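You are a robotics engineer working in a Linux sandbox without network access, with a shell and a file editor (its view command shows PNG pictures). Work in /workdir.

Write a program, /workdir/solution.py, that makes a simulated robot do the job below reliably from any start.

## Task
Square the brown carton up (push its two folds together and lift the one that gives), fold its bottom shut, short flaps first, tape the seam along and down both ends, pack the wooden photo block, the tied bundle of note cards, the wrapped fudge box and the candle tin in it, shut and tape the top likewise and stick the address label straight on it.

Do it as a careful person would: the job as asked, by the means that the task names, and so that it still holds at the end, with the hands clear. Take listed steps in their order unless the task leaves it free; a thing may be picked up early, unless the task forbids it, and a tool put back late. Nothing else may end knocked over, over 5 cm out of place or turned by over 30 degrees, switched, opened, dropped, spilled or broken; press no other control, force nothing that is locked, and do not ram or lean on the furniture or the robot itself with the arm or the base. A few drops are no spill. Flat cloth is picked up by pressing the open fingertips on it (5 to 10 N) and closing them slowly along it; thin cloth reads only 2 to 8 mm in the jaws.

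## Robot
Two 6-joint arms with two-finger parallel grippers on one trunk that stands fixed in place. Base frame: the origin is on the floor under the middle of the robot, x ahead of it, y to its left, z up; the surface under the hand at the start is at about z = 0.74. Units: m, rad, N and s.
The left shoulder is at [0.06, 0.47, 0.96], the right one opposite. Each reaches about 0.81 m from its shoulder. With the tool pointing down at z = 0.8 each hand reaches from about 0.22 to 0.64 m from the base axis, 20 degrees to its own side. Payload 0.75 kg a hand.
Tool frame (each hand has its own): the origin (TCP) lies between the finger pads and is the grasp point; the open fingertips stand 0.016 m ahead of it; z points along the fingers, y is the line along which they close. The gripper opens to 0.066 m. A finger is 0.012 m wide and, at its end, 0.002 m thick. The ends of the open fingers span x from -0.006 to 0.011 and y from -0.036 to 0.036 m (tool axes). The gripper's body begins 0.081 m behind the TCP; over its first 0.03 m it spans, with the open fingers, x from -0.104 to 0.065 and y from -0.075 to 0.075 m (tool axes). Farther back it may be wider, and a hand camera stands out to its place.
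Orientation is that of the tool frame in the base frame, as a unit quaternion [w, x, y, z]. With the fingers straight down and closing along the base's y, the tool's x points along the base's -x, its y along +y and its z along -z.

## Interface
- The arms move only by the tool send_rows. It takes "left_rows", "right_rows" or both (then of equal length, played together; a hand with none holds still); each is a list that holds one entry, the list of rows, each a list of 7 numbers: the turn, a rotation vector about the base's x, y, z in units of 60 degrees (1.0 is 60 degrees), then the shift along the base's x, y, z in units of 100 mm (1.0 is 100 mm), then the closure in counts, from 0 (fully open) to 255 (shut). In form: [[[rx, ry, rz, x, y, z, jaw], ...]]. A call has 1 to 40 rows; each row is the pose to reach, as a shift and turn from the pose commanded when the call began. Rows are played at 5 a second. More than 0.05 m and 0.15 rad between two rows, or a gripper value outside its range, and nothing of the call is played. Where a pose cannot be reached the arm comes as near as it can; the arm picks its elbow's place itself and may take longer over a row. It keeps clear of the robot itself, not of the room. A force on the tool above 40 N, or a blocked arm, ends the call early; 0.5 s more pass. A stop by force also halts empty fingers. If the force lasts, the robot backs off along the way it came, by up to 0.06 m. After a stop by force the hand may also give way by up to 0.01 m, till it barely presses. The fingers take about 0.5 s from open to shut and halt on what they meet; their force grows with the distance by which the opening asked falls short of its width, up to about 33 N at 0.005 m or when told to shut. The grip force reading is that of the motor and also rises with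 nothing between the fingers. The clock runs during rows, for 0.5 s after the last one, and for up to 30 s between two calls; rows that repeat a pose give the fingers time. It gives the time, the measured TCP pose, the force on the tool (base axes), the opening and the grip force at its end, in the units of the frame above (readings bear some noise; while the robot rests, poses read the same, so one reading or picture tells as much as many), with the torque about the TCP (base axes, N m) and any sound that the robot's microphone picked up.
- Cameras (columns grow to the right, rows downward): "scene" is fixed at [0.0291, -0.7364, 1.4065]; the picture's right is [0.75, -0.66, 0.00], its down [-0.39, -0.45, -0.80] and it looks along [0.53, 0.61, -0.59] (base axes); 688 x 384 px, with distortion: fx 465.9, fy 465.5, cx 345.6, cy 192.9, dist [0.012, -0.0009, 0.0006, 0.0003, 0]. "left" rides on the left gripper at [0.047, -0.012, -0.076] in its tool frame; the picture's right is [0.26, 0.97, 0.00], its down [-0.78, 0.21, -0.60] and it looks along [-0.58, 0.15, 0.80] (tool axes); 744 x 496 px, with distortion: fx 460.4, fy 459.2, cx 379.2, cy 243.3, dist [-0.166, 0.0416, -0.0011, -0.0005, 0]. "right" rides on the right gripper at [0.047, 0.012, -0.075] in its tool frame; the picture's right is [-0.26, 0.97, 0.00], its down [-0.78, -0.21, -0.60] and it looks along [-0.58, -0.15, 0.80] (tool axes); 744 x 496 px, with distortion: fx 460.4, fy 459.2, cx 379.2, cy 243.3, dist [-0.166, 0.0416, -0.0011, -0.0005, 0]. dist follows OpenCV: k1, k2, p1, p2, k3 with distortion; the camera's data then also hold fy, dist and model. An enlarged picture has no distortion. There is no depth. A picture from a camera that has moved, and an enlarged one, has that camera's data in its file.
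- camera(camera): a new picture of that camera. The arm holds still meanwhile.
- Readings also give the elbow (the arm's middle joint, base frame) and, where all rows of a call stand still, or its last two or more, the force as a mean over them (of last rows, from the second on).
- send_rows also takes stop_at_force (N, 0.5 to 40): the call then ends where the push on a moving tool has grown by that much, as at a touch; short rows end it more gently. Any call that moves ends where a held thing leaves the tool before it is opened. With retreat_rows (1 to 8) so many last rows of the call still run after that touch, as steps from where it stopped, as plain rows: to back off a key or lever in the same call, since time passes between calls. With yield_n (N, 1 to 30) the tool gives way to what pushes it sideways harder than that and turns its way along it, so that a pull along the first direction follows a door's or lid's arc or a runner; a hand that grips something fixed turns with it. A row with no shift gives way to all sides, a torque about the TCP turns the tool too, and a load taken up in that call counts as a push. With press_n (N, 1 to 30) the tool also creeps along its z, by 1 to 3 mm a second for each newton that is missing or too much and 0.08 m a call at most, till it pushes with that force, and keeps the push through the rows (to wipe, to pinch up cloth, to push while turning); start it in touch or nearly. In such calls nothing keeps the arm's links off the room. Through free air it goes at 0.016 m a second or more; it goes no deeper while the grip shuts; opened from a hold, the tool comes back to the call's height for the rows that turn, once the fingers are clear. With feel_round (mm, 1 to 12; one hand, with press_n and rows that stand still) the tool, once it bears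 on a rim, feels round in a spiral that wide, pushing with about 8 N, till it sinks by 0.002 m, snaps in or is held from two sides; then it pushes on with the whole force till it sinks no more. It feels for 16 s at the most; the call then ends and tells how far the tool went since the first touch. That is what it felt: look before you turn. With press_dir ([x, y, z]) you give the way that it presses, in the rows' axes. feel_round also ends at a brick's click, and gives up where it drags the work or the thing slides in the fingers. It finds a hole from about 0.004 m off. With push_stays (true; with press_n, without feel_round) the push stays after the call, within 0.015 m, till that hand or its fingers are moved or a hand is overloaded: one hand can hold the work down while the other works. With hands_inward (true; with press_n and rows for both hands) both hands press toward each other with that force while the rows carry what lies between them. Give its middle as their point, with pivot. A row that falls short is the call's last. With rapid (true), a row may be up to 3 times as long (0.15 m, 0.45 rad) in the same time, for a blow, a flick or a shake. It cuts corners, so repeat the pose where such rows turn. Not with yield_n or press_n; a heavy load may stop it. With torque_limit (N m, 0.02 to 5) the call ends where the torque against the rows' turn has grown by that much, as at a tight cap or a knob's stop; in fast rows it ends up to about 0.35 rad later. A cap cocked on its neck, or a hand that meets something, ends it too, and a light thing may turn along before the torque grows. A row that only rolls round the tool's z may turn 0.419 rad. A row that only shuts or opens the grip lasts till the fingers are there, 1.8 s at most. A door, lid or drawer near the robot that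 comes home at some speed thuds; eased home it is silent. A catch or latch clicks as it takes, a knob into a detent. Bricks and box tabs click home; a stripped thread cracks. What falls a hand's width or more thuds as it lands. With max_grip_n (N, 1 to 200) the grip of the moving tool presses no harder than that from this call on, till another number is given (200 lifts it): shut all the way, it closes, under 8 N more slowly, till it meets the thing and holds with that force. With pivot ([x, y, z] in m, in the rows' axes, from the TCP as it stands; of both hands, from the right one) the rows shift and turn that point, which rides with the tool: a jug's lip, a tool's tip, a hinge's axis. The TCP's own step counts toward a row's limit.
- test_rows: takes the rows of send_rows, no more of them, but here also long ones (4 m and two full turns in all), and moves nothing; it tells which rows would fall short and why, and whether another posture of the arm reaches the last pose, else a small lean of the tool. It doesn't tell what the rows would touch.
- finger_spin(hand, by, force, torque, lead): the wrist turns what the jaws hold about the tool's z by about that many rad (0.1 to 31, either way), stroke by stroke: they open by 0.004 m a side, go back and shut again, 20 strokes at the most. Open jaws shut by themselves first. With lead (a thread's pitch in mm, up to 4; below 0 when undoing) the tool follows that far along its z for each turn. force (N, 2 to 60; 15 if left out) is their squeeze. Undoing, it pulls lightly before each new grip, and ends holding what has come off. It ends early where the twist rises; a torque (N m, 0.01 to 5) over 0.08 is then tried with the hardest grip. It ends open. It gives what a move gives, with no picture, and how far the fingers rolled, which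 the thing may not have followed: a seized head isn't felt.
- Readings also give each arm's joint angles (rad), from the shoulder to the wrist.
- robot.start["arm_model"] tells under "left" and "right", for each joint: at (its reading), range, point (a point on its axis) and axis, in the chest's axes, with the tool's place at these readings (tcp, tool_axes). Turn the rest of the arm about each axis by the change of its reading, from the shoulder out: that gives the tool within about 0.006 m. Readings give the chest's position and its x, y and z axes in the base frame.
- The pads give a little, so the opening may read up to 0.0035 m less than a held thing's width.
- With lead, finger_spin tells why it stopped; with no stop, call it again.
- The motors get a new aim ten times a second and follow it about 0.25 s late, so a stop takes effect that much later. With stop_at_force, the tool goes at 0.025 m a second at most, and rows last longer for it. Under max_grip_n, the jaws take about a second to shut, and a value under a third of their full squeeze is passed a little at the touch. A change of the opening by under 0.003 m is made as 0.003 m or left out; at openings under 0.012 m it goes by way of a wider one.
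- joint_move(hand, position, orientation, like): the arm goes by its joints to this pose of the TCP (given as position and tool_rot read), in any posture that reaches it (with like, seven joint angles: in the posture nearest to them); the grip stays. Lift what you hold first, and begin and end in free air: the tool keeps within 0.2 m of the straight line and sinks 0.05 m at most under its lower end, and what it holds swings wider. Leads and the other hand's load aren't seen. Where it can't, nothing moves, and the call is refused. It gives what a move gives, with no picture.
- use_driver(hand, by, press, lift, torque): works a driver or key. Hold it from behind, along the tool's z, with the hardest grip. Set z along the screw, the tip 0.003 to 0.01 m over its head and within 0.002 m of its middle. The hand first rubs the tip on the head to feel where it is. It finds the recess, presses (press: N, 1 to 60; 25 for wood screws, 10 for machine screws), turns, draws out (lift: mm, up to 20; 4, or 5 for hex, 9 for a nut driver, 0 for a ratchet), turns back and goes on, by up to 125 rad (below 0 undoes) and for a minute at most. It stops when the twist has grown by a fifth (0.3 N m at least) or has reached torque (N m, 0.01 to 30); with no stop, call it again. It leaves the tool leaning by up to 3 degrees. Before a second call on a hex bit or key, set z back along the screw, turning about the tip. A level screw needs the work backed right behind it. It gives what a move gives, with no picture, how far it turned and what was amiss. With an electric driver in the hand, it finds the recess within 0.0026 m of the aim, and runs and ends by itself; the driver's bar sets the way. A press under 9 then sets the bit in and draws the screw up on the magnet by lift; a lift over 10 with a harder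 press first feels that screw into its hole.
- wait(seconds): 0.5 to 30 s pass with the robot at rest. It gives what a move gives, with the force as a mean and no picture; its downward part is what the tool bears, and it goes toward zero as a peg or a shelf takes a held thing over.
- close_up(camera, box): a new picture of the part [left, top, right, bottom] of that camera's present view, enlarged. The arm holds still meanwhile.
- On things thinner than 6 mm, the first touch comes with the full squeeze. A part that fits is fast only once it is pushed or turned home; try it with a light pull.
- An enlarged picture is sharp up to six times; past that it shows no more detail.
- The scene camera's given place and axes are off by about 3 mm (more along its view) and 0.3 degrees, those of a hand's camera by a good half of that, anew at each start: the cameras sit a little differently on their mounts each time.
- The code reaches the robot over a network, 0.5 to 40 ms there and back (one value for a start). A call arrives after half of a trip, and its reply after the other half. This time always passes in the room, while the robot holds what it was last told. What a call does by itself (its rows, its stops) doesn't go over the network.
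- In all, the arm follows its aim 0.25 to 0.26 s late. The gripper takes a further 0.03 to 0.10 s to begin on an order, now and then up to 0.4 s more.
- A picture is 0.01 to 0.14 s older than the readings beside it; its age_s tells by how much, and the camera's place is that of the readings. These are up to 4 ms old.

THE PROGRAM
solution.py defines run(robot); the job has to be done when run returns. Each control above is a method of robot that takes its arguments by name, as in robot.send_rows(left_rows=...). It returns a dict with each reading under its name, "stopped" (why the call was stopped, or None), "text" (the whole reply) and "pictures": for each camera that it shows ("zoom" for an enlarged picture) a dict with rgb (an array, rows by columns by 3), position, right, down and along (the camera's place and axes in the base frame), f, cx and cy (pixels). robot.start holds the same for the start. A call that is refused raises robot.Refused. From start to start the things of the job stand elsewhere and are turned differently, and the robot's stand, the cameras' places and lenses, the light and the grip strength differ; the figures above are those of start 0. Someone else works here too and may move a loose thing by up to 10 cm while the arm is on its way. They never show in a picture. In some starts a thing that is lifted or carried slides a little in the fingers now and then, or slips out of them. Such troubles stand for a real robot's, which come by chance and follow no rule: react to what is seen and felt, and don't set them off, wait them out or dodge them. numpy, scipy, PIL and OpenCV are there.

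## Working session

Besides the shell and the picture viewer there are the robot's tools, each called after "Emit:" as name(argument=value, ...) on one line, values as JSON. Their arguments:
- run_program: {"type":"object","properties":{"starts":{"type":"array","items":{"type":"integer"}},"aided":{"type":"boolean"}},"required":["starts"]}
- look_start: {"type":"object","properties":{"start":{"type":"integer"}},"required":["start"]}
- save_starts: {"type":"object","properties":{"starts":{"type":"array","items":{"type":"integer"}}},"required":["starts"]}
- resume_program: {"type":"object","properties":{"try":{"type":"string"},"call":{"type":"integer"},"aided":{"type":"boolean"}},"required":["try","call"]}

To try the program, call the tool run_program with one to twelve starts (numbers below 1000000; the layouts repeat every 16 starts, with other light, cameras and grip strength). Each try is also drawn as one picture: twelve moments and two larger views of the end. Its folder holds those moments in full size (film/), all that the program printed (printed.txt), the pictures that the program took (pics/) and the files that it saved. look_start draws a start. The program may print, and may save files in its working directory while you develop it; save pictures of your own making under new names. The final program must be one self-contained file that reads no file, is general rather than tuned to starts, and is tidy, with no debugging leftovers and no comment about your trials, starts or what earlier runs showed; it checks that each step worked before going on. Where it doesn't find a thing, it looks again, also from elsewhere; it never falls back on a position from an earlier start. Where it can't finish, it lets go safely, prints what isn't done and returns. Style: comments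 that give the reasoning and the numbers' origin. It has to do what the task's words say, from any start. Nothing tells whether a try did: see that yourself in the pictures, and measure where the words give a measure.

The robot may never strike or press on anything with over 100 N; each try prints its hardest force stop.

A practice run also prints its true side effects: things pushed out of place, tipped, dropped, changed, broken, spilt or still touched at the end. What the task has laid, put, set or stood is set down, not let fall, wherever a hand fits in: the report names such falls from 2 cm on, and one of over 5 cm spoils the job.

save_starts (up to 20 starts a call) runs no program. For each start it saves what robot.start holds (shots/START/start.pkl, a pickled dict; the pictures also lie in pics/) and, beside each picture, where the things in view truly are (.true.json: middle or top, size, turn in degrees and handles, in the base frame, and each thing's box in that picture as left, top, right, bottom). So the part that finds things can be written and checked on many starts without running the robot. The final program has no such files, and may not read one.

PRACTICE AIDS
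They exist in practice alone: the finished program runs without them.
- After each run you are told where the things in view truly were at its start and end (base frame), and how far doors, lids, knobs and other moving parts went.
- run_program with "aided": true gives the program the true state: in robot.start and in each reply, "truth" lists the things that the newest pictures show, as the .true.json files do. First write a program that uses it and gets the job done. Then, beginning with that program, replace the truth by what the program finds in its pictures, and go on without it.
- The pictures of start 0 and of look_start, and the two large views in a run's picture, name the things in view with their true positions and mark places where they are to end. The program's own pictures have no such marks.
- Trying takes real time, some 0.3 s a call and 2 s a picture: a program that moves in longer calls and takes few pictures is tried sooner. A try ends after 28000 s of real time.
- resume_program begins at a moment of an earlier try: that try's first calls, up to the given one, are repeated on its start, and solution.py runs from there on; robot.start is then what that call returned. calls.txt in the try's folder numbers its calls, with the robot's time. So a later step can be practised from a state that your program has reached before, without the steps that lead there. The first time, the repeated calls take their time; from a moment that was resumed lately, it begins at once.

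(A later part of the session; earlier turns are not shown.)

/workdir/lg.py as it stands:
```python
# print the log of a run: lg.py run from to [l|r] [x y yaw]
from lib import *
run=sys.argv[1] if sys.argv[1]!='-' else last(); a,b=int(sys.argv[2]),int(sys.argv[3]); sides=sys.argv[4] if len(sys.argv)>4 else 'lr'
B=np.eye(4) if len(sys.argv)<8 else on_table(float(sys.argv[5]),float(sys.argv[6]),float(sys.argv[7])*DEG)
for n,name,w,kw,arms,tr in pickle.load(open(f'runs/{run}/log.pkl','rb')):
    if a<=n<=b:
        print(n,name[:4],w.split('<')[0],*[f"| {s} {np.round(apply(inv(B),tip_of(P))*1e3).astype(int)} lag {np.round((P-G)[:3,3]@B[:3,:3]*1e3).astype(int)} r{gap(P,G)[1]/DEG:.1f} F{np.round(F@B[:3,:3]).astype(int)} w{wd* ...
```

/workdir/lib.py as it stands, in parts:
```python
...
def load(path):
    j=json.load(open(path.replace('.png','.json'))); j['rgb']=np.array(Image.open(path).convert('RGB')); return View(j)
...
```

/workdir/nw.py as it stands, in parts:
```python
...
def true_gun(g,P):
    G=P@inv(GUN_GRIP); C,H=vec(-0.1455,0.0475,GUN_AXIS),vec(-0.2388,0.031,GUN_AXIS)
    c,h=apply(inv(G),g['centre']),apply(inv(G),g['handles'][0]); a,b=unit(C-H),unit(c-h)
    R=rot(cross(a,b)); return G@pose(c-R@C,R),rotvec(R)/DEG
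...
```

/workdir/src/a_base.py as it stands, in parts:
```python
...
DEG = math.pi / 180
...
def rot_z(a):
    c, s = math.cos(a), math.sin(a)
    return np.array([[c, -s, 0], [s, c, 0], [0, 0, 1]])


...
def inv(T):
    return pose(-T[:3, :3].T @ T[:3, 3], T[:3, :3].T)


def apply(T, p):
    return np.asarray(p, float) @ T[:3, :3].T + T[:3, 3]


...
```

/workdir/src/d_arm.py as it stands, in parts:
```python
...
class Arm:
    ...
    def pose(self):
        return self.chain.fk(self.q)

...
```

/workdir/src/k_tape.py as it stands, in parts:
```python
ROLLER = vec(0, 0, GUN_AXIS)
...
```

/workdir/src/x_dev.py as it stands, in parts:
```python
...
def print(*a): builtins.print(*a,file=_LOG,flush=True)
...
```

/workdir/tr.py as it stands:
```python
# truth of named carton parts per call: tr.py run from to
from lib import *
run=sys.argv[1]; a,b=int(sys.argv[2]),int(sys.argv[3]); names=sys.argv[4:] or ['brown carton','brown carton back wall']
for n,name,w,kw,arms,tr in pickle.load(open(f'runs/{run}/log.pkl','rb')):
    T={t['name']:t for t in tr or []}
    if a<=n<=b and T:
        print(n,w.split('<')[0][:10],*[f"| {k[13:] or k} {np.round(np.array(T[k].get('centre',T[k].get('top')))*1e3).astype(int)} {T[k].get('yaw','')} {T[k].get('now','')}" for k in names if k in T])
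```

```bash
cd /workdir && cat fw.py | head -30; python3 fw.py 100_start57 266-312 | cut -c1-220; python3 tr.py 100_start57 266 320 'brown carton inside' 'red tape gun'| cut -c1-200
```

```text
# true roller per call: fw.py run from to
from nw import *
if os.environ.get("GG"): exec(os.environ["GG"]); import nw; nw.GUN_GRIP=GUN_GRIP
run=sys.argv[1]; rng=[tuple(map(int,a.split('-'))) for a in sys.argv[2:]]
L=pickle.load(open(f'runs/{run}/log.pkl','rb')); txt=open(f'runs/{run}/out.txt').read(); snd={int(n):s for n,s in re.findall(r'\[(\d+)\] ! \[.heard: ([^\]]*)',txt)}
B=None
for n,name,w,kw,arms,tr in L:
    T={t['name']:t for t in tr or []}
    if 'brown carton inside' in T:
        t=T['brown carton inside']; y=t['yaw']*DEG
        if math.cos(y+50*DEG)<0: y+=math.pi
        B=pose((*t['top'][:2],0.909 if t['top'][2]>0.85 else 0.84),rot_z(y))
    if any(a<=n<=b for a,b in rng) and name=='send_rows' and 'red tape gun' in T:
        P,Gl,F,wd=arms[1]; G,r=true_gun(T['red tape gun'],P); G=inv(B)@G; nom=lambda A:np.round(apply(inv(B)@A@inv(GUN_GRIP),ROLLER)*1e3).astype(int)
        print(n,'true',np.round(apply(G,ROLLER)*1e3).astype(int),'hand',nom(P),'goal',nom(Gl),'sl',round(math.degrees(math.atan2(-G[0,0],-G[2,0]))),'turn',np.round(r[1:],1),f'w{wd*1e3:.1f}','F',np.round(F@B[:3,:3]).astype(int),'box',np.round(B[:2,3]*1e3).astype(int),snd.get(n,''))
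266 true [114  -7   2] hand [107   7  11] goal [70  3 13] sl 3 turn [-1.5  3.5] w22.3 F [7 0 0] box [348  -2] 
267 true [115  -4   3] hand [77 12 11] goal [40  3 12] sl -12 turn [-2.  12.2] w24.8 F [ 8 -3  4] box [348  -2] 
268 true [ 43 -12  -7] hand [41  2  2] goal [40  3 12] sl 0 turn [-1.6  1.2] w21.6 F [ 0 -1 -2] box [348  -2] 
269 true [ 42 -12  -9] hand [41  1  1] goal [40  3 12] sl 0 turn [-1.4  1.2] w21.6 F [ 0  0 -3] box [348  -2] 
270 true [ 42 -12  -9] hand [41  1  0] goal [40  3 12] sl 0 turn [-1.4  1.2] w21.6 F [ 0 -1 -3] box [348  -2] 
271 true [ 42 -12  -9] hand [41  1  0] goal [40  3 12] sl 0 turn [-1.4  1.2] w21.6 F [ 0 -1 -3] box [348  -2] 
272 true [ 35  -7 -12] hand [27  2 -5] goal [ 0  3 13] sl -17 turn [-0.4  2.7] w22.0 F [ 8 -5 -5] box [348  -2] 
273 true [26  5  6] hand [-14   8  -5] goal [-41   4   0] sl -45 turn [ 1.6 12.4] w24.5 F [ 8 -3  0] box [348  -2] 
274 true [-57   0  13] hand [-89   2 -11] goal [-87   4   2] sl -65 turn [ 1.3 11.6] w24.5 F [ 6 -4 -1] box [348  -2] 
275 true [-108    2   14] hand [-118    2   18] goal [-118    4   18] sl -60 turn [1.5 0.8] w21.6 F [ 7 -5 -3] box [348  -2] 
276 true [-106    5   13] hand [-118    7   13] goal [-118    4   -7] sl -65 turn [1.2 1.7] w21.6 F [ 3 -2  5] box [348  -2] snap, rip'
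277 true [-67  13  13] hand [-80  16  12] goal [-109    4   -7] sl -69 turn [1.  1.6] w21.6 F [-5  5  2] box [348  -2] rip'
278 true [-49  11  13] hand [-62  15  12] goal [-89   4  -7] sl -70 turn [0.7 1.6] w21.6 F [-7  5  0] box [348  -2] 
279 true [-43  12  15] hand [-62  16  -1] goal [-89   4 -26] sl -75 turn [0.8 6.3] w23.0 F [0 0 6] box [348  -2] 
280 true [-35  11  16] hand [-60  17 -11] goal [-89   4 -37] sl -75 turn [ 0.6 10.1] w23.8 F [-6  5  3] box [348  -2] 
281 true [-29  12  14] hand [-58  16  -7] goal [-88   4 -32] sl -65 turn [ 1.  10.2] w23.8 F [-5  5  2] box [348  -2] 
282 true [-28  15  12] hand [-57  17  -6] goal [-88   4 -32] sl -61 turn [1.6 9.6] w23.8 F [-5  3  4] box [348  -2] 
283 true [-23  12  13] hand [-56  18  -5] goal [-88   4 -32] sl -58 turn [ 0.4 10.4] w23.8 F [-5  4  6] box [348  -2] 
284 true [-23  14  12] hand [-56  20  -3] goal [-87   4 -33] sl -54 turn [ 0.7 10.5] w24.1 F [-4  3  6] box [348  -2] 
285 true [-17  12  13] hand [-54  19  -1] goal [-87   4 -30] sl -50 turn [ 0.5 11.2] w24.1 F [-4  3  6] box [348  -2] 
286 true [-16  12  12] hand [-53  19   1] goal [-87   4 -31] sl -46 turn [ 0.4 11.1] w24.1 F [-4  3  8] box [348  -2] 
287 true [-24   7  12] hand [-55  13 -10] goal [-88   4 -20] sl -64 turn [ 0.6 10.8] w24.1 F [ 5 -4  1] box [348  -2] 
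288 true [-24  10  12] hand [-56  14  -8] goal [-88   4 -21] sl -61 turn [ 0.9 10.8] w24.1 F [-6  5 -1] box [348  -2] 
289 true [-22  10  13] hand [-55  15  -6] goal [-88   4 -21] sl -58 turn [ 1.  11.1] w24.1 F [-5  4  0] box [348  -2] 
290 true [-20  10  13] hand [-55  16  -4] goal [-87   4 -21] sl -54 turn [ 0.4 11.1] w24.1 F [-6  4  2] box [348  -2] 
291 true [-18  11  12] hand [-54  16  -2] goal [-87   4 -21] sl -50 turn [ 0.9 10.9] w24.1 F [-6  5  3] box [348  -2] 
292 true [-15  10  12] hand [-52  17   0] goal [-87   4 -22] sl -46 turn [ 0.4 11.3] w24.1 F [-5  4  4] box [348  -2] 
293 true [-29   8  12] hand [-55  14  -2] goal [-88   4 -10] sl -61 turn [0.5 7.9] w23.4 F [ 5 -4 -2] box [348  -2] 
294 true [-28   9  13] hand [-55  16  -1] goal [-88   4 -16] sl -59 turn [0.2 8.4] w23.4 F [-6  3  0] box [348  -2] 
295 true [-26  10  13] hand [-55  16   1] goal [-88   4 -17] sl -55 turn [0.7 8.6] w23.4 F [-6  5  1] box [348  -2] 
296 true [-25  11  12] hand [-54  16   3] goal [-87   4 -17] sl -51 turn [0.9 8.4] w23.4 F [-5  4  2] box [348  -2] 
297 true [-25   9  11] hand [-53  16   4] goal [-87   4 -17] sl -47 turn [0.2 8. ] w23.4 F [-5  4  3] box [348  -2] 
298 true [-22  10  12] hand [-52  18   6] goal [-87   4 -17] sl -43 turn [-0.1  8.5] w23.4 F [-4  4  5] box [348  -2] 
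299 true [-21  11  11] hand [-52  17   8] goal [-86   4 -18] sl -39 turn [0.4 8.7] w23.4 F [-4  4  6] box [348  -2] 
300 true [-71   8  13] hand [-121   15  -17] goal [-132    4  -46] sl -57 turn [ 0.2 17. ] w26.3 F [ 5 -3  8] box [348  -2] 
301 true [-146   -5   22] hand [-152    3   35] goal [-150    4   42] sl -17 turn [-0.3  1.5] w21.6 F [-6  4 -5] box [348  -2] 
302 true [-148   -5   21] hand [-152    2   35] goal [-150    4   42] sl -16 turn [-0.3  0.6] w21.6 F [-4  4 -6] box [348  -2] 
303 true [-146   -7   22] hand [-152    2   36] goal [-150    4   42] sl -16 turn [-0.7  1.1] w21.6 F [-3  3 -4] box [348  -2] 
304 true [-146   -7   23] hand [-152    2   36] goal [-150    4   42] sl -16 turn [-0.7  1.4] w21.6 F [-3  3 -5] box [348  -2] 
305 true [-41  -8  71] hand [-42   3  86] goal [-40   4  91] sl -1 turn [-0.7  1. ] w21.6 F [-3  6 -4] box [348  -2] snap'
306 true [206  -6 -57] hand [204   5 -42] goal [204   6 -39] sl -1 turn [-0.4  1.1] w21.6 F [ 0  0 -2] box [348  -2] 
307 true [ 330 -194 -154] hand [ 345 -187 -140] goal [ 344 -186 -140] sl 23 turn [-0.3  0.6] w21.6 F [-2 -5 -3] box [348  -2] 
308 true [ 453  -74 -131] hand [ 458  -80 -138] goal [ 462  -81 -140] sl -94 turn [-2.   0.7] w22.0 F [ 0  0 11] box [348  -2] 
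309 true [ 496  -96 -130] hand [ 495 -101 -136] goal [ 496 -100 -136] sl -92 turn [-0.9 -0. ] w22.0 F [-3 -5  7] box [348  -2] 
310 true [ 497  -97 -130] hand [ 496 -100 -137] goal [ 496 -100 -136] sl -93 turn [-1.5  0.2] w65.9 F [-1 -3  2] box [348  -2] 
311 true [ 497  -97 -131] hand [496 -99 -56] goal [ 496 -100  -56] sl -93 turn [-1.4  0.3] w65.9 F [ 0  0 -3] box [348  -2] 
266 roll_tape | red tape gun [ 455 -135 1053] 152.0 
267 roll_tape | red tape gun [ 431 -102 1064] -59.0 
268 lay_tape | red tape gun [ 404  -74 1047] -166.0 
269 lay_tape | red tape gun [ 404  -74 1045] -165.0 
270 lay_tape | red tape gun [ 404  -74 1045] -165.0 
271 lay_tape | red tape gun [ 404  -74 1045] -165.0 
272 roll_tape | red tape gun [ 373  -32 1050] -62.0 
273 roll_tape | red tape gun [ 324   34 1052] -50.0 
274 roll_tape | red tape gun [ 237  125 1027] -48.0 
275 roll_tape | red tape gun [ 209  156 1036] -48.0 
276 roll_tape | red tape gun [ 204  160 1027] -46.0 
277 roll_tape | red tape gun [ 236  147 1018] -50.0 
278 roll_tape | red tape gun [ 245  133 1017] -49.0 
279 roll_tape | red tape gun [ 245  134 1008] -50.0 
280 roll_tape | red tape gun [ 249  128 1008] -49.0 
281 roll_tape | red tape gun [ 263  111 1027] -49.0 
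282 roll_tape | red tape gun [ 268  104 1033] -49.0 
283 roll_tape | red tape gun [ 275   95 1040] -49.0 
284 roll_tape | red tape gun [ 281   88 1045] -48.0 
285 roll_tape | red tape gun [ 288   77 1051] -48.0 
286 roll_tape | red tape gun [ 294   68 1056] -47.0 
287 roll_tape | red tape gun [ 268  106 1028] -51.0 
288 roll_tape | red tape gun [ 271  101 1033] -50.0 
289 roll_tape | red tape gun [ 277   94 1040] -50.0 
290 roll_tape | red tape gun [ 283   86 1046] -49.0 
291 roll_tape | red tape gun [ 289   77 1051] -49.0 
292 roll_tape | red tape gun [ 296   68 1056] -49.0 
293 roll_tape | red tape gun [ 269  106 1033] -51.0 
294 roll_tape | red tape gun [ 271  101 1038] -50.0 
295 roll_tape | red tape gun [ 277   93 1044] -50.0 
296 roll_tape | red tape gun [ 282   85 1049] -49.0 
297 roll_tape | red tape gun [ 288   77 1054] -49.0 
298 roll_tape | red tape gun [ 295   68 1059] -48.0 
299 roll_tape | red tape gun [ 302   59 1063] -48.0 
300 roll_tape | red tape gun [ 239  126 1040] -48.0 
301 roll_tape | red tape gun [ 253  103 1084] -52.0 
302 lay_tape | red tape gun [ 253  103 1083] -53.0 
303 park | red tape gun [ 253  102 1084] -53.0 
304 park | red tape gun [ 253  102 1085] -53.0 
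305 roll_tape | red tape gun [ 347   -8 1126] -114.0 
306 return_gun | red tape gun [ 509 -195  998] -108.0 
307 move_gun | red tape gun [ 390 -449  888] 105.0 
308 move_gun | red tape gun [ 440 -426  771] 30.0 
309 move_gun | red tape gun [ 448 -436  771] 17.0 
310 release | red tape gun [ 448 -438  769] 16.0 
311 return_gun | red tape gun [ 448 -438  769] 16.0 
312 park
313 jump
314 park | red tape gun [ 448 -438  769] 16.0 
315 view
316 view
317 view | inside [297  68 901] -48.0 
318 view | inside [297  68 901] -48.0 
319 view | inside [297  68 901] -48.0 
320 view | inside [297  68 901] -48.0 
```

```bash
cd /workdir && python3 fw.py 100_start57 252-268 | cut -c1-220; echo; grep -h "gun roller" runs/100_start*/out.txt | tr '\n' ';'; echo; grep "gun roller" runs/100_start49/out.txt; python3 fw.py 100_start49 250-345 | cut -c1-220 | grep -B3 -A9 -m1 rip
```

```text
253 true [203  -5 -49] hand [208   2 -41] goal [210   3 -39] sl 1 turn [ 0.7 -0.7] w22.0 F [ 0  0 -1] box [348  -2] 
254 true [204  -6 -51] hand [209   1 -44] goal [210   3 -39] sl 1 turn [ 0.8 -0.6] w22.0 F [ 0  0 -2] box [348  -2] 
255 true [204  -6 -51] hand [209   1 -44] goal [210   3 -39] sl 1 turn [ 0.8 -0.6] w22.0 F [ 0 -1 -1] box [348  -2] 
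256 true [204  -6 -51] hand [209   1 -44] goal [210   3 -39] sl 1 turn [ 0.8 -0.5] w22.0 F [ 0 -1 -3] box [348  -2] 
257 true [140  -4 -59] hand [149   2 -56] goal [149   3 -53] sl 45 turn [ 1.2 -0.5] w22.0 F [-3 -3 -2] box [348  -2] 
258 true [119  -8 -64] hand [124   1 -54] goal [125   3 -54] sl 47 turn [-0.2  2. ] w22.0 F [ 7  0 -2] box [348  -2] 
259 true [119  -6 -64] hand [123   3 -52] goal [124   3 -50] sl 51 turn [0.  2.5] w22.0 F [ 4 -3 -3] box [348  -2] 
260 true [118  -5 -45] hand [123   3 -32] goal [123   3 -26] sl 52 turn [0.1 3.2] w22.0 F [ 5  1 -9] box [348  -2] rip'
261 true [118  -7 -23] hand [122   3 -10] goal [123   3  -4] sl 53 turn [-0.1  3.2] w22.3 F [  6   0 -10] box [348  -2] 
262 true [129  -7   7] hand [127   3  19] goal [127   3  24] sl 27 turn [-0.5  3.2] w22.3 F [ 1  0 -8] box [348  -2] 
263 true [108  -8   5] hand [107   2  15] goal [105   3  21] sl 18 turn [-0.4  2. ] w22.0 F [ 2  3 -6] box [348  -2] 
264 true [107  -7   6] hand [111   5  12] goal [105   3  11] sl 19 turn [-1.2  0. ] w22.0 F [2 1 5] box [348  -2] 
265 true [106  -8   6] hand [112   5  12] goal [105   3  12] sl 20 turn [-1.6 -0.2] w22.0 F [2 1 5] box [348  -2] 
266 true [114  -7   2] hand [107   7  11] goal [70  3 13] sl 3 turn [-1.5  3.5] w22.3 F [7 0 0] box [348  -2] 
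267 true [115  -4   3] hand [77 12 11] goal [40  3 12] sl -12 turn [-2.  12.2] w24.8 F [ 8 -3  4] box [348  -2] 
268 true [ 43 -12  -7] hand [41  2  2] goal [40  3 12] sl 0 turn [-1.6  1.2] w21.6 F [ 0 -1 -2] box [348  -2] 

[235]   gun roller off [ 2.2 -1.6  0.5] w=0.0218;[687]   gun roller off [ 3.7 -3.7 -0.5] w=0.0218;[272]   gun roller off [3.9 1.  4.6] w=0.0218;[722]   gun roller off [3.2 1.2 5.9] w=0.0218;[818]   gun roller off [5.6 2.4 6.9] w=0.0218;[913]   gun roller off [ 3.1 -1.   5.4] w=0.0218;[1025]   gun roller off [3.  0.3 4.7] w=0.0218;[1120]   gun roller off [1.4 1.8 2.4] w=0.0218;[255]   gun roller off [ 4.1 -0.4  0.3] w=0.022;[677]   gun roller off [ 4.4 -0.6  2. ] w=0.0217;[306]   gun roller off [-0.9 -3.9 -4.9] w=0.0217;[269]   gun roller off [ 2.7 -5.6 -2.8] w=0.0218;[697]   gun roller off [ 1.3 -3.5 -2.8] w=0.0218;[243]   gun roller off [ 0.5 -2.4  2.9] w=0.0218;[651]   gun roller off [-0.9 -2.9  2.1] w=0.0218;[747]   gun roller off [ 4.8 -0.2 -6.3] w=0.0218;[266]   gun roller off [ 0.8 -6.9  0.7] w=0.0218;[666]   gun roller off [ 1.7 -5.4 -1.1] w=0.0218;[762]   gun roller off [-0.3 -6.1 -0.4] w=0.0218;[253]   gun roller off [ 1.  -5.6 -2.8] w=0.022;[382]   gun roller off [-1.6 -6.5 -4.2] w=0.022;[274]   gun roller off [-0.3 -7.1 -1.1] w=0.0218;[689]   gun roller off [ 1.9 -6.  -1.7] w=0.0218;[295]   gun roller off [ 3.  -4.3 -3.9] w=0.0218;[722]   gun roller off [-0.2 -5.8 -3.9] w=0.0218;[817]   gun roller off [ 0.6 -4.8 -3.4] w=0.0218;[911]   gun roller off [ 0.8 -5.1 -4.1] w=0.0218;[1020]   gun roller off [ 1.5 -4.8 -5.3] w=0.0218;[1114]   gun roller off [ 1.7 -3.9 -2.7] w=0.0218;
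[272]   gun roller off [3.9 1.  4.6] w=0.0218
[722]   gun roller off [3.2 1.2 5.9] w=0.0218
[818]   gun roller off [5.6 2.4 6.9] w=0.0218
[913]   gun roller off [ 3.1 -1.   5.4] w=0.0218
[1025]   gun roller off [3.  0.3 4.7] w=0.0218
[1120]   gun roller off [1.4 1.8 2.4] w=0.0218
274 true [203  -4 -47] hand [201  -2 -40] goal [204   3 -36] sl 0 turn [0.4 0.3] w21.8 F [ 0  0 -2] box [363 -20] 
275 true [201  -6 -48] hand [202  -2 -41] goal [204   3 -36] sl 1 turn [-0.  -0.2] w21.8 F [-1  0 -2] box [363 -20] 
276 true [143  -1 -54] hand [147   2 -48] goal [147   4 -47] sl 45 turn [-0.1  0. ] w21.8 F [-4 -4 -2] box [363 -20] 
277 true [120  -3 -57] hand [121   2 -46] goal [122   4 -47] sl 47 turn [-0.4  2.3] w21.8 F [ 7  2 -2] box [363 -20] rip'
278 true [119  -1 -57] hand [119   4 -44] goal [121   4 -43] sl 51 turn [-0.4  2.9] w22.1 F [ 4 -3 -2] box [363 -20] 
279 true [120  -6 -38] hand [118   2 -23] goal [120   4 -17] sl 52 turn [-1.4  3.8] w22.3 F [ 6  1 -9] box [363 -20] 
280 true [119  -3 -14] hand [117   4   3] goal [118   4   7] sl 53 turn [-1.1  3.9] w22.3 F [ 6  0 -9] box [363 -20] 
281 true [126  -2  15] hand [122   3  25] goal [123   4  30] sl 28 turn [-0.6  2.2] w21.8 F [ 0  1 -8] box [363 -20] 
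282 true [105  -1  12] hand [99  4 21] goal [100   4  26] sl 18 turn [-0.   2.1] w21.8 F [ 1  5 -6] box [363 -20] 
283 true [101  -3   6] hand [101   5  13] goal [100   4  16] sl 19 turn [-1.2  0.3] w21.8 F [1 1 5] box [363 -20] 
284 true [99 -4  7] hand [101   6  12] goal [100   4  13] sl 20 turn [-1.6 -0.5] w21.8 F [ 1 -1  6] box [363 -20] 
285 true [66 -5  7] hand [67  6 12] goal [64  5 12] sl 10 turn [-1.6 -0.5] w21.8 F [1 1 2] box [363 -20] 
286 true [35 -4  7] hand [37  5 12] goal [34  5 12] sl 4 turn [-1.2 -0.6] w21.8 F [ 2 -2  0] box [363 -20] 
```

```bash
cd /workdir && cat fw2.py | head -30; cat > fw3.py <<'E'
from nw import *
for run in sys.argv[1:]:
  try: L=pickle.load(open(f'runs/{run}/log.pkl','rb'))
  except Exception: continue
  txt=open(f'runs/{run}/out.txt').read(); B=None; seq=[]; seqs=[]
  for n,name,w,kw,arms,tr in L:
    T={t['name']:t for t in tr or []}
    if 'brown carton inside' in T:
        t=T['brown carton inside']; y=t['yaw']*DEG
        if math.cos(y+50*DEG)<0: y+=math.pi
        B=pose((*t['top'][:2],0.909 if t['top'][2]>0.85 else 0.84),rot_z(y))
    if w.startswith('see_gun'): 
        if seq: seqs.append(seq)
        seq=[]
    if w.startswith('roll_tape') and 'red tape gun' in T:
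        P,Gl,F,wd=arms[1]; G,r=true_gun(T['red tape gun'],P); G=inv(B)@G
        seq.append((n,apply(G,ROLLER)*1e3,(P-Gl)[:3,3]@B[:3,:3]*1e3,wd))
  seqs.append(seq)
  for s in seqs:
    if len(s)>15: print(run,s[0][0],'wall',s[3][1][0].round(),'land',[int(s[k][1][0]-s[3][1][0]+115.5) for k in (6,7,8)],'z',[int(s[k][1][2]) for k in (4,5,6,8)],'lagx',[int(s[k][2][0]) for k in range(8,15)],'w',[round(s[k][3]*1e3,1) for k in range(8,14)])
E
python3 fw3.py $(ls runs | grep -E "^(090|100)_")
```

```text
# far-wall passes: true roller relative to the true far wall
from nw import *
for run in sys.argv[1:]:
    L=pickle.load(open(f'runs/{run}/log.pkl','rb')); rows=[]; W={}
    for n,name,w,kw,arms,tr in L:
        T={t['name']:t for t in tr or []}; W.update(T)
        if name=='send_rows' and w.startswith('roll_tape') and 'red tape gun' in T:
            walls=[vec(*W['brown carton '+k+' wall']['centre']) for k in ('left','right')]; walls.sort(key=lambda p:-p[1])
            d=walls[1]-walls[0]; B=pose((*walls[0][:2],0.909 if walls[0][2]>0.82 else 0.84),rot_z(math.atan2(d[1],d[0])))
            P,Gl,F,wd=arms[1]; G,r=true_gun(T['red tape gun'],P); G=inv(B)@G
            rows.append((n,apply(G,ROLLER)*1e3,math.degrees(math.atan2(-G[0,0],-G[2,0])),F@B[:3,:3],wd,B[2,3]))
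    for k,r in enumerate(rows):
        if k and r[1][2]<2 and r[1][0]<0 and rows[k-1][1][2]>5 and rows[k-1][2]<-50:
            print(run[9:],r[0],'bot' if r[5]>0.9 else 'top',' | '.join(f'{q[1][0]:.0f} {q[1][2]:.0f} F{q[3][0]:.0f},{q[3][2]:.0f}' for q in rows[k:k+6]),f'y{r[1][1]:.0f}')
090_start36 259 wall 121.0 land [95, 91, 90] z [-26, 5, 8, 6] lagx [2, 3, 3, 2, 3, 2, 0] w [21.8, 21.8, 21.8, 21.8, 21.8, 22.2]
090_start36 334 wall 123.0 land [93, 91, 91] z [-29, 6, 7, 6] lagx [2, 2, 1, 2, 2, 2, 0] w [21.8, 21.8, 21.8, 21.8, 21.8, 21.8]
090_start36 419 wall 125.0 land [90, 88, 89] z [-30, 6, 6, 5] lagx [4, 3, 2, 2, 3, 3, 0] w [21.8, 21.8, 21.8, 21.8, 21.8, 21.8]
090_start36 834 wall 122.0 land [94, 90, 90] z [-29, 6, 7, 5] lagx [2, 2, 2, 3, 2, 2, 0] w [21.8, 21.8, 21.8, 21.8, 21.8, 21.8]
090_start38 282 wall 121.0 land [95, 89, 88] z [-29, 7, 7, 7] lagx [1, 2, 2, 2, 2, 2, 0] w [21.8, 21.8, 21.8, 21.6, 21.6, 21.8]
090_start38 733 wall 122.0 land [93, 92, 93] z [-32, 2, 6, 5] lagx [2, 2, 3, 3, 2, 4, 0] w [21.6, 21.6, 21.6, 21.6, 21.6, 21.6]
090_start39 259 wall 120.0 land [101, 99, 98] z [-28, 4, 4, 6] lagx [3, 2, 1, 3, 3, 3, 0] w [21.7, 21.7, 21.7, 21.7, 21.7, 21.7]
090_start39 353 wall 125.0 land [92, 88, 88] z [-29, 6, 6, 6] lagx [0, 2, 4, 3, 3, 3, 0] w [21.7, 21.7, 21.7, 21.7, 21.7, 21.7]
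090_start39 448 wall 126.0 land [90, 88, 88] z [-32, 1, 6, 5] lagx [0, 3, 2, 3, 3, 2, 0] w [21.7, 21.7, 21.7, 21.7, 21.7, 21.7]
090_start39 871 wall 120.0 land [96, 92, 91] z [-29, 3, 6, 6] lagx [0, 4, 2, 4, 4, 3, 1] w [22.0, 22.0, 22.0, 22.0, 21.7, 22.0]
090_start40 240 wall 123.0 land [92, 89, 89] z [-30, 4, 6, 5] lagx [1, 2, 3, 3, 2, 2, -1] w [21.8, 21.8, 21.8, 21.8, 21.8, 21.8]
090_start40 667 wall 124.0 land [90, 90, 91] z [-31, 1, 6, 5] lagx [2, 3, 2, 3, 2, 3, 0] w [21.8, 21.7, 21.7, 21.7, 21.7, 21.7]
090_start43 288 wall 119.0 land [98, 91, 92] z [-29, 1, 5, 5] lagx [0, 3, 2, 5, 4, 4, 1] w [21.9, 21.9, 21.9, 21.6, 21.6, 21.6]
090_start43 698 wall 123.0 land [92, 90, 89] z [-33, 1, 6, 5] lagx [2, 4, 2, 4, 4, 3, 1] w [21.6, 21.6, 21.6, 21.6, 21.6, 21.6]
090_start45 264 wall 122.0 land [96, 88, 89] z [-25, 3, 6, 5] lagx [0, 4, 3, 3, 1, 3, 1] w [21.6, 21.8, 21.8, 21.6, 21.6, 21.6]
090_start45 725 wall 122.0 land [92, 92, 91] z [-33, 1, 7, 6] lagx [3, 2, 3, 3, 2, 4, 0] w [21.6, 21.6, 21.6, 21.6, 21.6, 21.6]
090_start47 281 wall 118.0 land [97, 92, 90] z [-26, 5, 7, 6] lagx [0, 2, 2, 2, 4, 2, 0] w [21.6, 21.6, 21.6, 21.6, 21.6, 21.6]
100_start48 239 wall 115.0 land [100, 95, 93] z [-19, 16, 10, 5] lagx [1, 1, 1, 2, 1, 1, 0] w [21.8, 21.8, 21.8, 21.8, 21.8, 22.0]
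100_start48 691 wall 115.0 land [101, 104, 104] z [-19, 14, 9, 4] lagx [4, 19, 17, 2, 0, 2, 1] w [21.6, 23.0, 25.6, 24.0, 23.0, 22.8]
100_start49 276 wall 120.0 land [100, 97, 94] z [-13, 14, 11, 7] lagx [0, 2, 2, 4, 1, 2, 0] w [21.8, 21.8, 21.8, 21.8, 21.8, 21.8]
100_start49 726 wall 119.0 land [99, 99, 99] z [-20, 12, 9, 5] lagx [1, 1, 1, 3, 3, 3, 0] w [21.8, 21.8, 21.8, 21.8, 21.8, 21.8]
100_start49 821 wall 134.0 land [95, 92, 91] z [-16, 13, 10, 7] lagx [1, 2, 2, 3, 2, 4, 0] w [21.8, 21.8, 21.8, 21.8, 21.8, 21.8]
100_start49 916 wall 148.0 land [96, 94, 94] z [-19, 11, 9, 5] lagx [0, 2, 4, 2, 3, 2, 0] w [21.8, 21.8, 21.8, 21.8, 21.8, 21.8]
100_start49 1028 wall 119.0 land [96, 94, 92] z [-20, 12, 10, 5] lagx [2, 4, 2, 3, 2, 1, -1] w [21.8, 21.8, 21.8, 21.8, 21.8, 21.8]
100_start49 1123 wall 132.0 land [94, 90, 90] z [-16, 13, 9, 5] lagx [0, 3, 1, 2, 3, 3, 0] w [21.8, 21.8, 21.8, 21.8, 21.8, 21.8]
100_start50 259 wall 120.0 land [93, 90, 90] z [-23, 7, 5, 5] lagx [5, 3, 3, 3, 3, 2, 0] w [22.0, 22.0, 22.0, 21.7, 21.7, 22.3]
100_start50 681 wall 120.0 land [92, 91, 93] z [-25, 6, 5, 6] lagx [5, 3, 3, 3, 2, 2, 0] w [22.0, 22.0, 22.0, 21.7, 21.7, 22.3]
100_start51 310 wall 119.0 land [97, 95, 93] z [-18, 9, 9, 5] lagx [0, 3, 4, 4, 3, 3, 0] w [22.0, 22.0, 22.0, 22.0, 21.7, 22.0]
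100_start52 273 wall 117.0 land [102, 99, 97] z [-24, 9, 7, 5] lagx [2, 2, 2, 2, 2, 2, 0] w [21.8, 21.8, 21.8, 21.8, 21.8, 21.8]
100_start52 701 wall 117.0 land [100, 98, 96] z [-25, 12, 7, 5] lagx [1, 2, 3, 2, 3, 1, 0] w [21.8, 21.8, 21.8, 21.8, 21.8, 21.8]
100_start53 248 wall 117.0 land [102, 95, 94] z [-22, 7, 5, 6] lagx [0, 3, 1, 3, 3, 2, 0] w [21.9, 21.9, 21.9, 21.9, 21.8, 21.9]
100_start53 655 wall 116.0 land [100, 93, 94] z [-23, 8, 6, 5] lagx [1, 1, 2, 2, 1, 2, 0] w [21.9, 21.9, 21.9, 21.8, 21.8, 21.9]
100_start53 750 wall 117.0 land [90, 92, 91] z [-21, 6, 8, 6] lagx [3, 1, 3, 2, 2, 3, 0] w [21.8, 21.8, 21.8, 21.8, 21.8, 21.8]
100_start55 271 wall 117.0 land [102, 102, 101] z [-24, 6, 6, 5] lagx [4, 3, 3, 3, 3, 3, 2] w [21.8, 21.8, 21.8, 21.8, 21.8, 21.8]
100_start55 670 wall 119.0 land [99, 95, 94] z [-24, 7, 7, 5] lagx [1, 3, 4, 4, 3, 3, 0] w [22.0, 22.0, 22.0, 22.0, 21.8, 21.8]
100_start55 765 wall 132.0 land [90, 88, 89] z [-23, 3, 6, 4] lagx [2, 3, 2, 4, 3, 3, 1] w [21.8, 21.8, 21.8, 21.8, 21.8, 21.8]
100_start57 257 wall 118.0 land [104, 103, 102] z [-23, 6, 5, 6] lagx [5, 27, 26, 20, 23, 2, 0] w [22.0, 22.3, 24.8, 22.0, 24.5, 24.5]
100_start58 278 wall 118.0 land [99, 90, 91] z [-33, 9, 5, 5] lagx [0, 2, 1, 2, 2, 3, 0] w [21.8, 22.2, 22.2, 21.8, 21.8, 21.8]
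100_start58 693 wall 120.0 land [94, 95, 94] z [-25, 8, 7, 5] lagx [4, 2, 3, 3, 3, 3, 0] w [21.8, 21.8, 21.8, 21.8, 21.8, 21.8]
100_start60 299 wall 115.0 land [101, 104, 103] z [-18, 12, 11, 5] lagx [4, 1, 2, 2, 4, 3, 1] w [21.8, 21.8, 21.8, 21.8, 21.8, 21.8]
100_start60 726 wall 118.0 land [101, 95, 95] z [-21, 12, 9, 6] lagx [1, 3, 3, 3, 4, 3, 0] w [21.8, 21.8, 21.8, 21.8, 21.8, 21.8]
100_start60 820 wall 130.0 land [93, 89, 89] z [-24, 11, 7, 5] lagx [1, 3, 2, 3, 4, 4, 1] w [21.8, 21.8, 21.8, 21.8, 21.8, 21.8]
100_start60 914 wall 142.0 land [92, 89, 88] z [-23, 9, 8, 5] lagx [1, 1, 3, 2, 2, 3, 0] w [21.8, 21.8, 21.8, 21.8, 21.8, 21.8]
100_start60 1023 wall 119.0 land [94, 90, 92] z [-23, 11, 8, 4] lagx [1, 3, 4, 4, 4, 3, 1] w [21.8, 21.8, 21.8, 21.8, 21.8, 21.8]
100_start60 1117 wall 132.0 land [91, 89, 88] z [-20, 12, 9, 6] lagx [0, 2, 3, 3, 2, 3, 0] w [21.8, 21.8, 21.8, 21.8, 21.8, 21.8]
```

```bash
cd /workdir && tail -32 runs/100_start48/out.txt | cut -c1-330; python3 lg.py 100_start48 796 816 lr | cut -c1-220
```

```text
[744] spy  [  0.357  -0.102 -49.   ] bb=90 bt=90 fb=90 ft=90 lb=90 lt=90 lw=90 rb=90 rt=90
   tape_seam done, cpu 14
== mark 14 call 744 t 1853
[760]   saw box [ 0.328 -0.26 ] [-67.  90.  90.  90.  90.  90.] sup 0.75 err [0.4 0.7] -0.1 | bb=90 bt=90 fb=90 ft=90 lb=90 lt=90 lw=90 rb=90 rt=90 @find<see_box<slide_box
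[765]   saw address label [ 0.54   0.019 15.69 ] sup 0.96 col 1.04 err [ 2.5 -0.8] -0.3 @confirm<take_label<label_once
[812] ! ["right hand out of reach, approached as far as the arm can: row 5 (row 5: the arm would meet the robot's body; short by 0.001 m and 0.052 rad)"] @ view<see_box
[812] RETRY: a move ended early: out of reach
[814] REFUSED joint_move the robot refuses a call (it found no way there; nothing moved) @jump<regain
[820]   NOT address label [ 0.535  0.014 19.147] sup 0.14 col 0.69 err [208.9 270.4] 88.1 @confirm<take_label<label_once
[820]   NOT address label [  0.468   0.019 -12.156] sup 0.10 col 0.98 err [142.4 274.7] 56.8 @find<confirm<take_label
[822]   NOT address label [  0.468  -0.02  -38.157] sup 0.16 col 0.57 err [142.4 236.5] 30.8 @find<seek<confirm
[824]   NOT address label [ 0.697 -0.096 13.122] sup 0.18 col 0.73 err [370.6 159.8] 82.1 @find<seek<confirm
[826]   NOT address label [ 0.694 -0.098 16.311] sup 0.24 col 0.76 err [367.9 158.1] 85.3 @find<seek<confirm
[828]   NOT address label [ 0.693 -0.097 17.932] sup 0.26 col 0.81 err [366.8 159.1] 86.9 @find<seek<confirm
[830]   NOT address label [ 0.691 -0.096 20.227] sup 0.29 col 0.56 err [365.1 160.4] 89.2 @find<seek<confirm
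[830] RETRY: the address label can't be found
[836]   NOT address label [ 0.534  0.016 19.091] sup 0.15 col 0.63 err [207.9 271.8] 88.1 @confirm<take_label<label_once
[836]   NOT address label [  0.462   0.006 -48.27 ] sup 0.27 col 0.86 err [136.  262.2] 20.7 @find<confirm<take_label
[838]   NOT address label [ 0.696 -0.095 16.288] sup 0.26 col 0.64 err [369.5 161. ] 85.3 @find<seek<confirm
[840]   NOT address label [ 0.696 -0.093 13.052] sup 0.24 col 0.73 err [370.  162.7] 82.1 @find<seek<confirm
[842]   NOT address label [ 0.51   0.01  20.669] sup 0.10 col 0.71 err [183.7 265.6] 89.7 @find<seek<confirm
[844]   NOT address label [  0.473   0.009 -65.594] sup 0.24 col 0.69 err [147.2 264.6] 3.4 @find<seek<confirm
[846]   NOT address label [ 0.706 -0.116 28.08 ] sup 0.33 col 0.62 err [379.9 140.5] -82.9 @find<seek<confirm
[846] RETRY: the address label can't be found
[851]   NOT address label [ 0.533  0.018 17.275] sup 0.16 col 0.64 err [206.8 273.7] 86.3 @confirm<take_label<label_once
[851]   NOT address label [  0.47    0.011 -10.639] sup 0.13 col 0.97 err [143.7 267.2] 58.4 @find<confirm<take_label
[853]   NOT address label [  0.493  -0.055 -57.841] sup 0.20 col 0.80 err [166.9 200.8] 11.2 @find<seek<confirm
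[855]   NOT address label [ 0.693 -0.093 16.931] sup 0.33 col 0.77 err [366.7 162.6] 85.9 @find<seek<confirm
[857]   NOT address label [ 0.692 -0.097 17.797] sup 0.27 col 0.83 err [366.4 158.6] 86.8 @find<seek<confirm
[859]   NOT address label [ 0.694 -0.096 16.531] sup 0.31 col 0.87 err [368.  159.7] 85.5 @find<seek<confirm
[861]   NOT address label [ 0.693 -0.094 15.96 ] sup 0.26 col 0.88 err [366.5 162.1] 85.0 @find<seek<confirm
[861] FAILED Failed("the address label can't be found") ['stick_label:2587', 'attempt:1463', 'label_once:2577', 'take_label:2530', 'confirm:1403', 'seek:1396']
796 send park | l [ 271  379 1047] lag [ 0 -1  3] r0.6 F[3 0 2] w8 | r [ 329 -268  841] lag [-1 -3  1] r2.2 F[ 0 -3 17] w43
797 send park | l [ 269  380 1047] lag [-1  0  3] r0.3 F[1 0 2] w66 | r [ 329 -268  841] lag [-1 -3  1] r2.2 F[-2 -4 17] w43
798 send dab | l [ 269  380 1047] lag [-1  0  3] r0.3 F[2 0 2] w66 | r [ 328 -270  849] lag [-2 -5 -6] r2.2 F[-1  0 -2] w43
799 send dab | l [ 269  380 1047] lag [-1  0  3] r0.3 F[2 0 1] w66 | r [ 329 -269  841] lag [-1 -4  0] r2.0 F[-4 -6 21] w44
800 send lay_label | l [ 269  380 1047] lag [-1  0  3] r0.2 F[1 0 2] w66 | r [ 333 -267  853] lag [ 3 -2 -1] r2.3 F[ 0  0 -3] w43
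801 send dab | l [ 269  380 1047] lag [-2  0  3] r0.2 F[1 1 2] w66 | r [ 323 -242  854] lag [ 3 -2 -1] r2.3 F[-3 -2  1] w43
802 send dab | l [ 269  380 1047] lag [-1  0  3] r0.2 F[2 0 1] w66 | r [ 319 -245  841] lag [-1 -5  0] r2.3 F[-2 -6 24] w43
803 send lay_label | l [ 269  380 1046] lag [-2  0  2] r0.2 F[2 0 1] w66 | r [ 321 -241  855] lag [ 1 -1  0] r2.5 F[ 1  0 -3] w43
804 send dab | l [ 268  380 1046] lag [-2  0  2] r0.2 F[1 0 0] w66 | r [ 311 -219  855] lag [ 1 -2  0] r2.2 F[-2 -2  1] w43
805 send dab | l [ 268  380 1046] lag [-2  0  2] r0.1 F[1 0 1] w66 | r [ 308 -221  841] lag [-2 -4  0] r2.2 F[-3 -4 20] w43
806 send lay_label | l [ 268  380 1046] lag [-2  0  2] r0.1 F[2 0 1] w66 | r [ 311 -218  855] lag [ 1 -1  0] r2.5 F[ 0 -1 -3] w43
807 send dab | l [ 268  380 1046] lag [-2  0  2] r0.1 F[0 0 1] w66 | r [ 347 -306  854] lag [ 0 -3 -1] r1.9 F[ 4  1 -1] w43
808 send dab | l [ 268  380 1046] lag [-2  0  2] r0.1 F[1 0 1] w66 | r [ 345 -308  840] lag [-1 -4  0] r1.9 F[-2 -2 18] w43
809 send lay_label | l [ 268  380 1046] lag [-2  0  2] r0.1 F[1 0 1] w66 | r [ 350 -307  855] lag [ 3 -3  0] r1.7 F[ 0 -1 -3] w43
810 send lay_label | l [ 268  380 1046] lag [-2  0  2] r0.1 F[0 0 1] w66 | r [ 350 -306  910] lag [ 3 -2  0] r2.1 F[ 0 -1 -2] w43
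811 send view | l [ 267  380 1046] lag [-3  0  2] r0.2 F[1 1 0] w66 | r [ 239 -369 1052] lag [  7 -10  -3] r38.7 F[2 1 2] w43
812 send view | l [ 267  380 1046] lag [-3  0  2] r0.2 F[-1 -1  1] w66 | r [ 234 -361 1057] lag [ 0 -2 -1] r5.3 F[ 1 -2  2] w43
813 join jump | l [ 263  382 1058] lag [0 0 1] r0.4 F[ 1 -2  0] w66 | r [ 234 -361 1057] lag [0 0 0] r0.3 F[ 1 -2  2] w43
815 send park | l [ 263  382 1058] lag [-1  0  1] r0.5 F[2 0 0] w66 | r [ 270 -578 1044] lag [0 2 0] r1.0 F[-2  0 -2] w43
816 send park | l [ 263  382 1058] lag [-1  0  1] r0.5 F[2 0 0] w66 | r [ 270 -579 1044] lag [1 1 0] r1.0 F[-3  1 -2] w66
```

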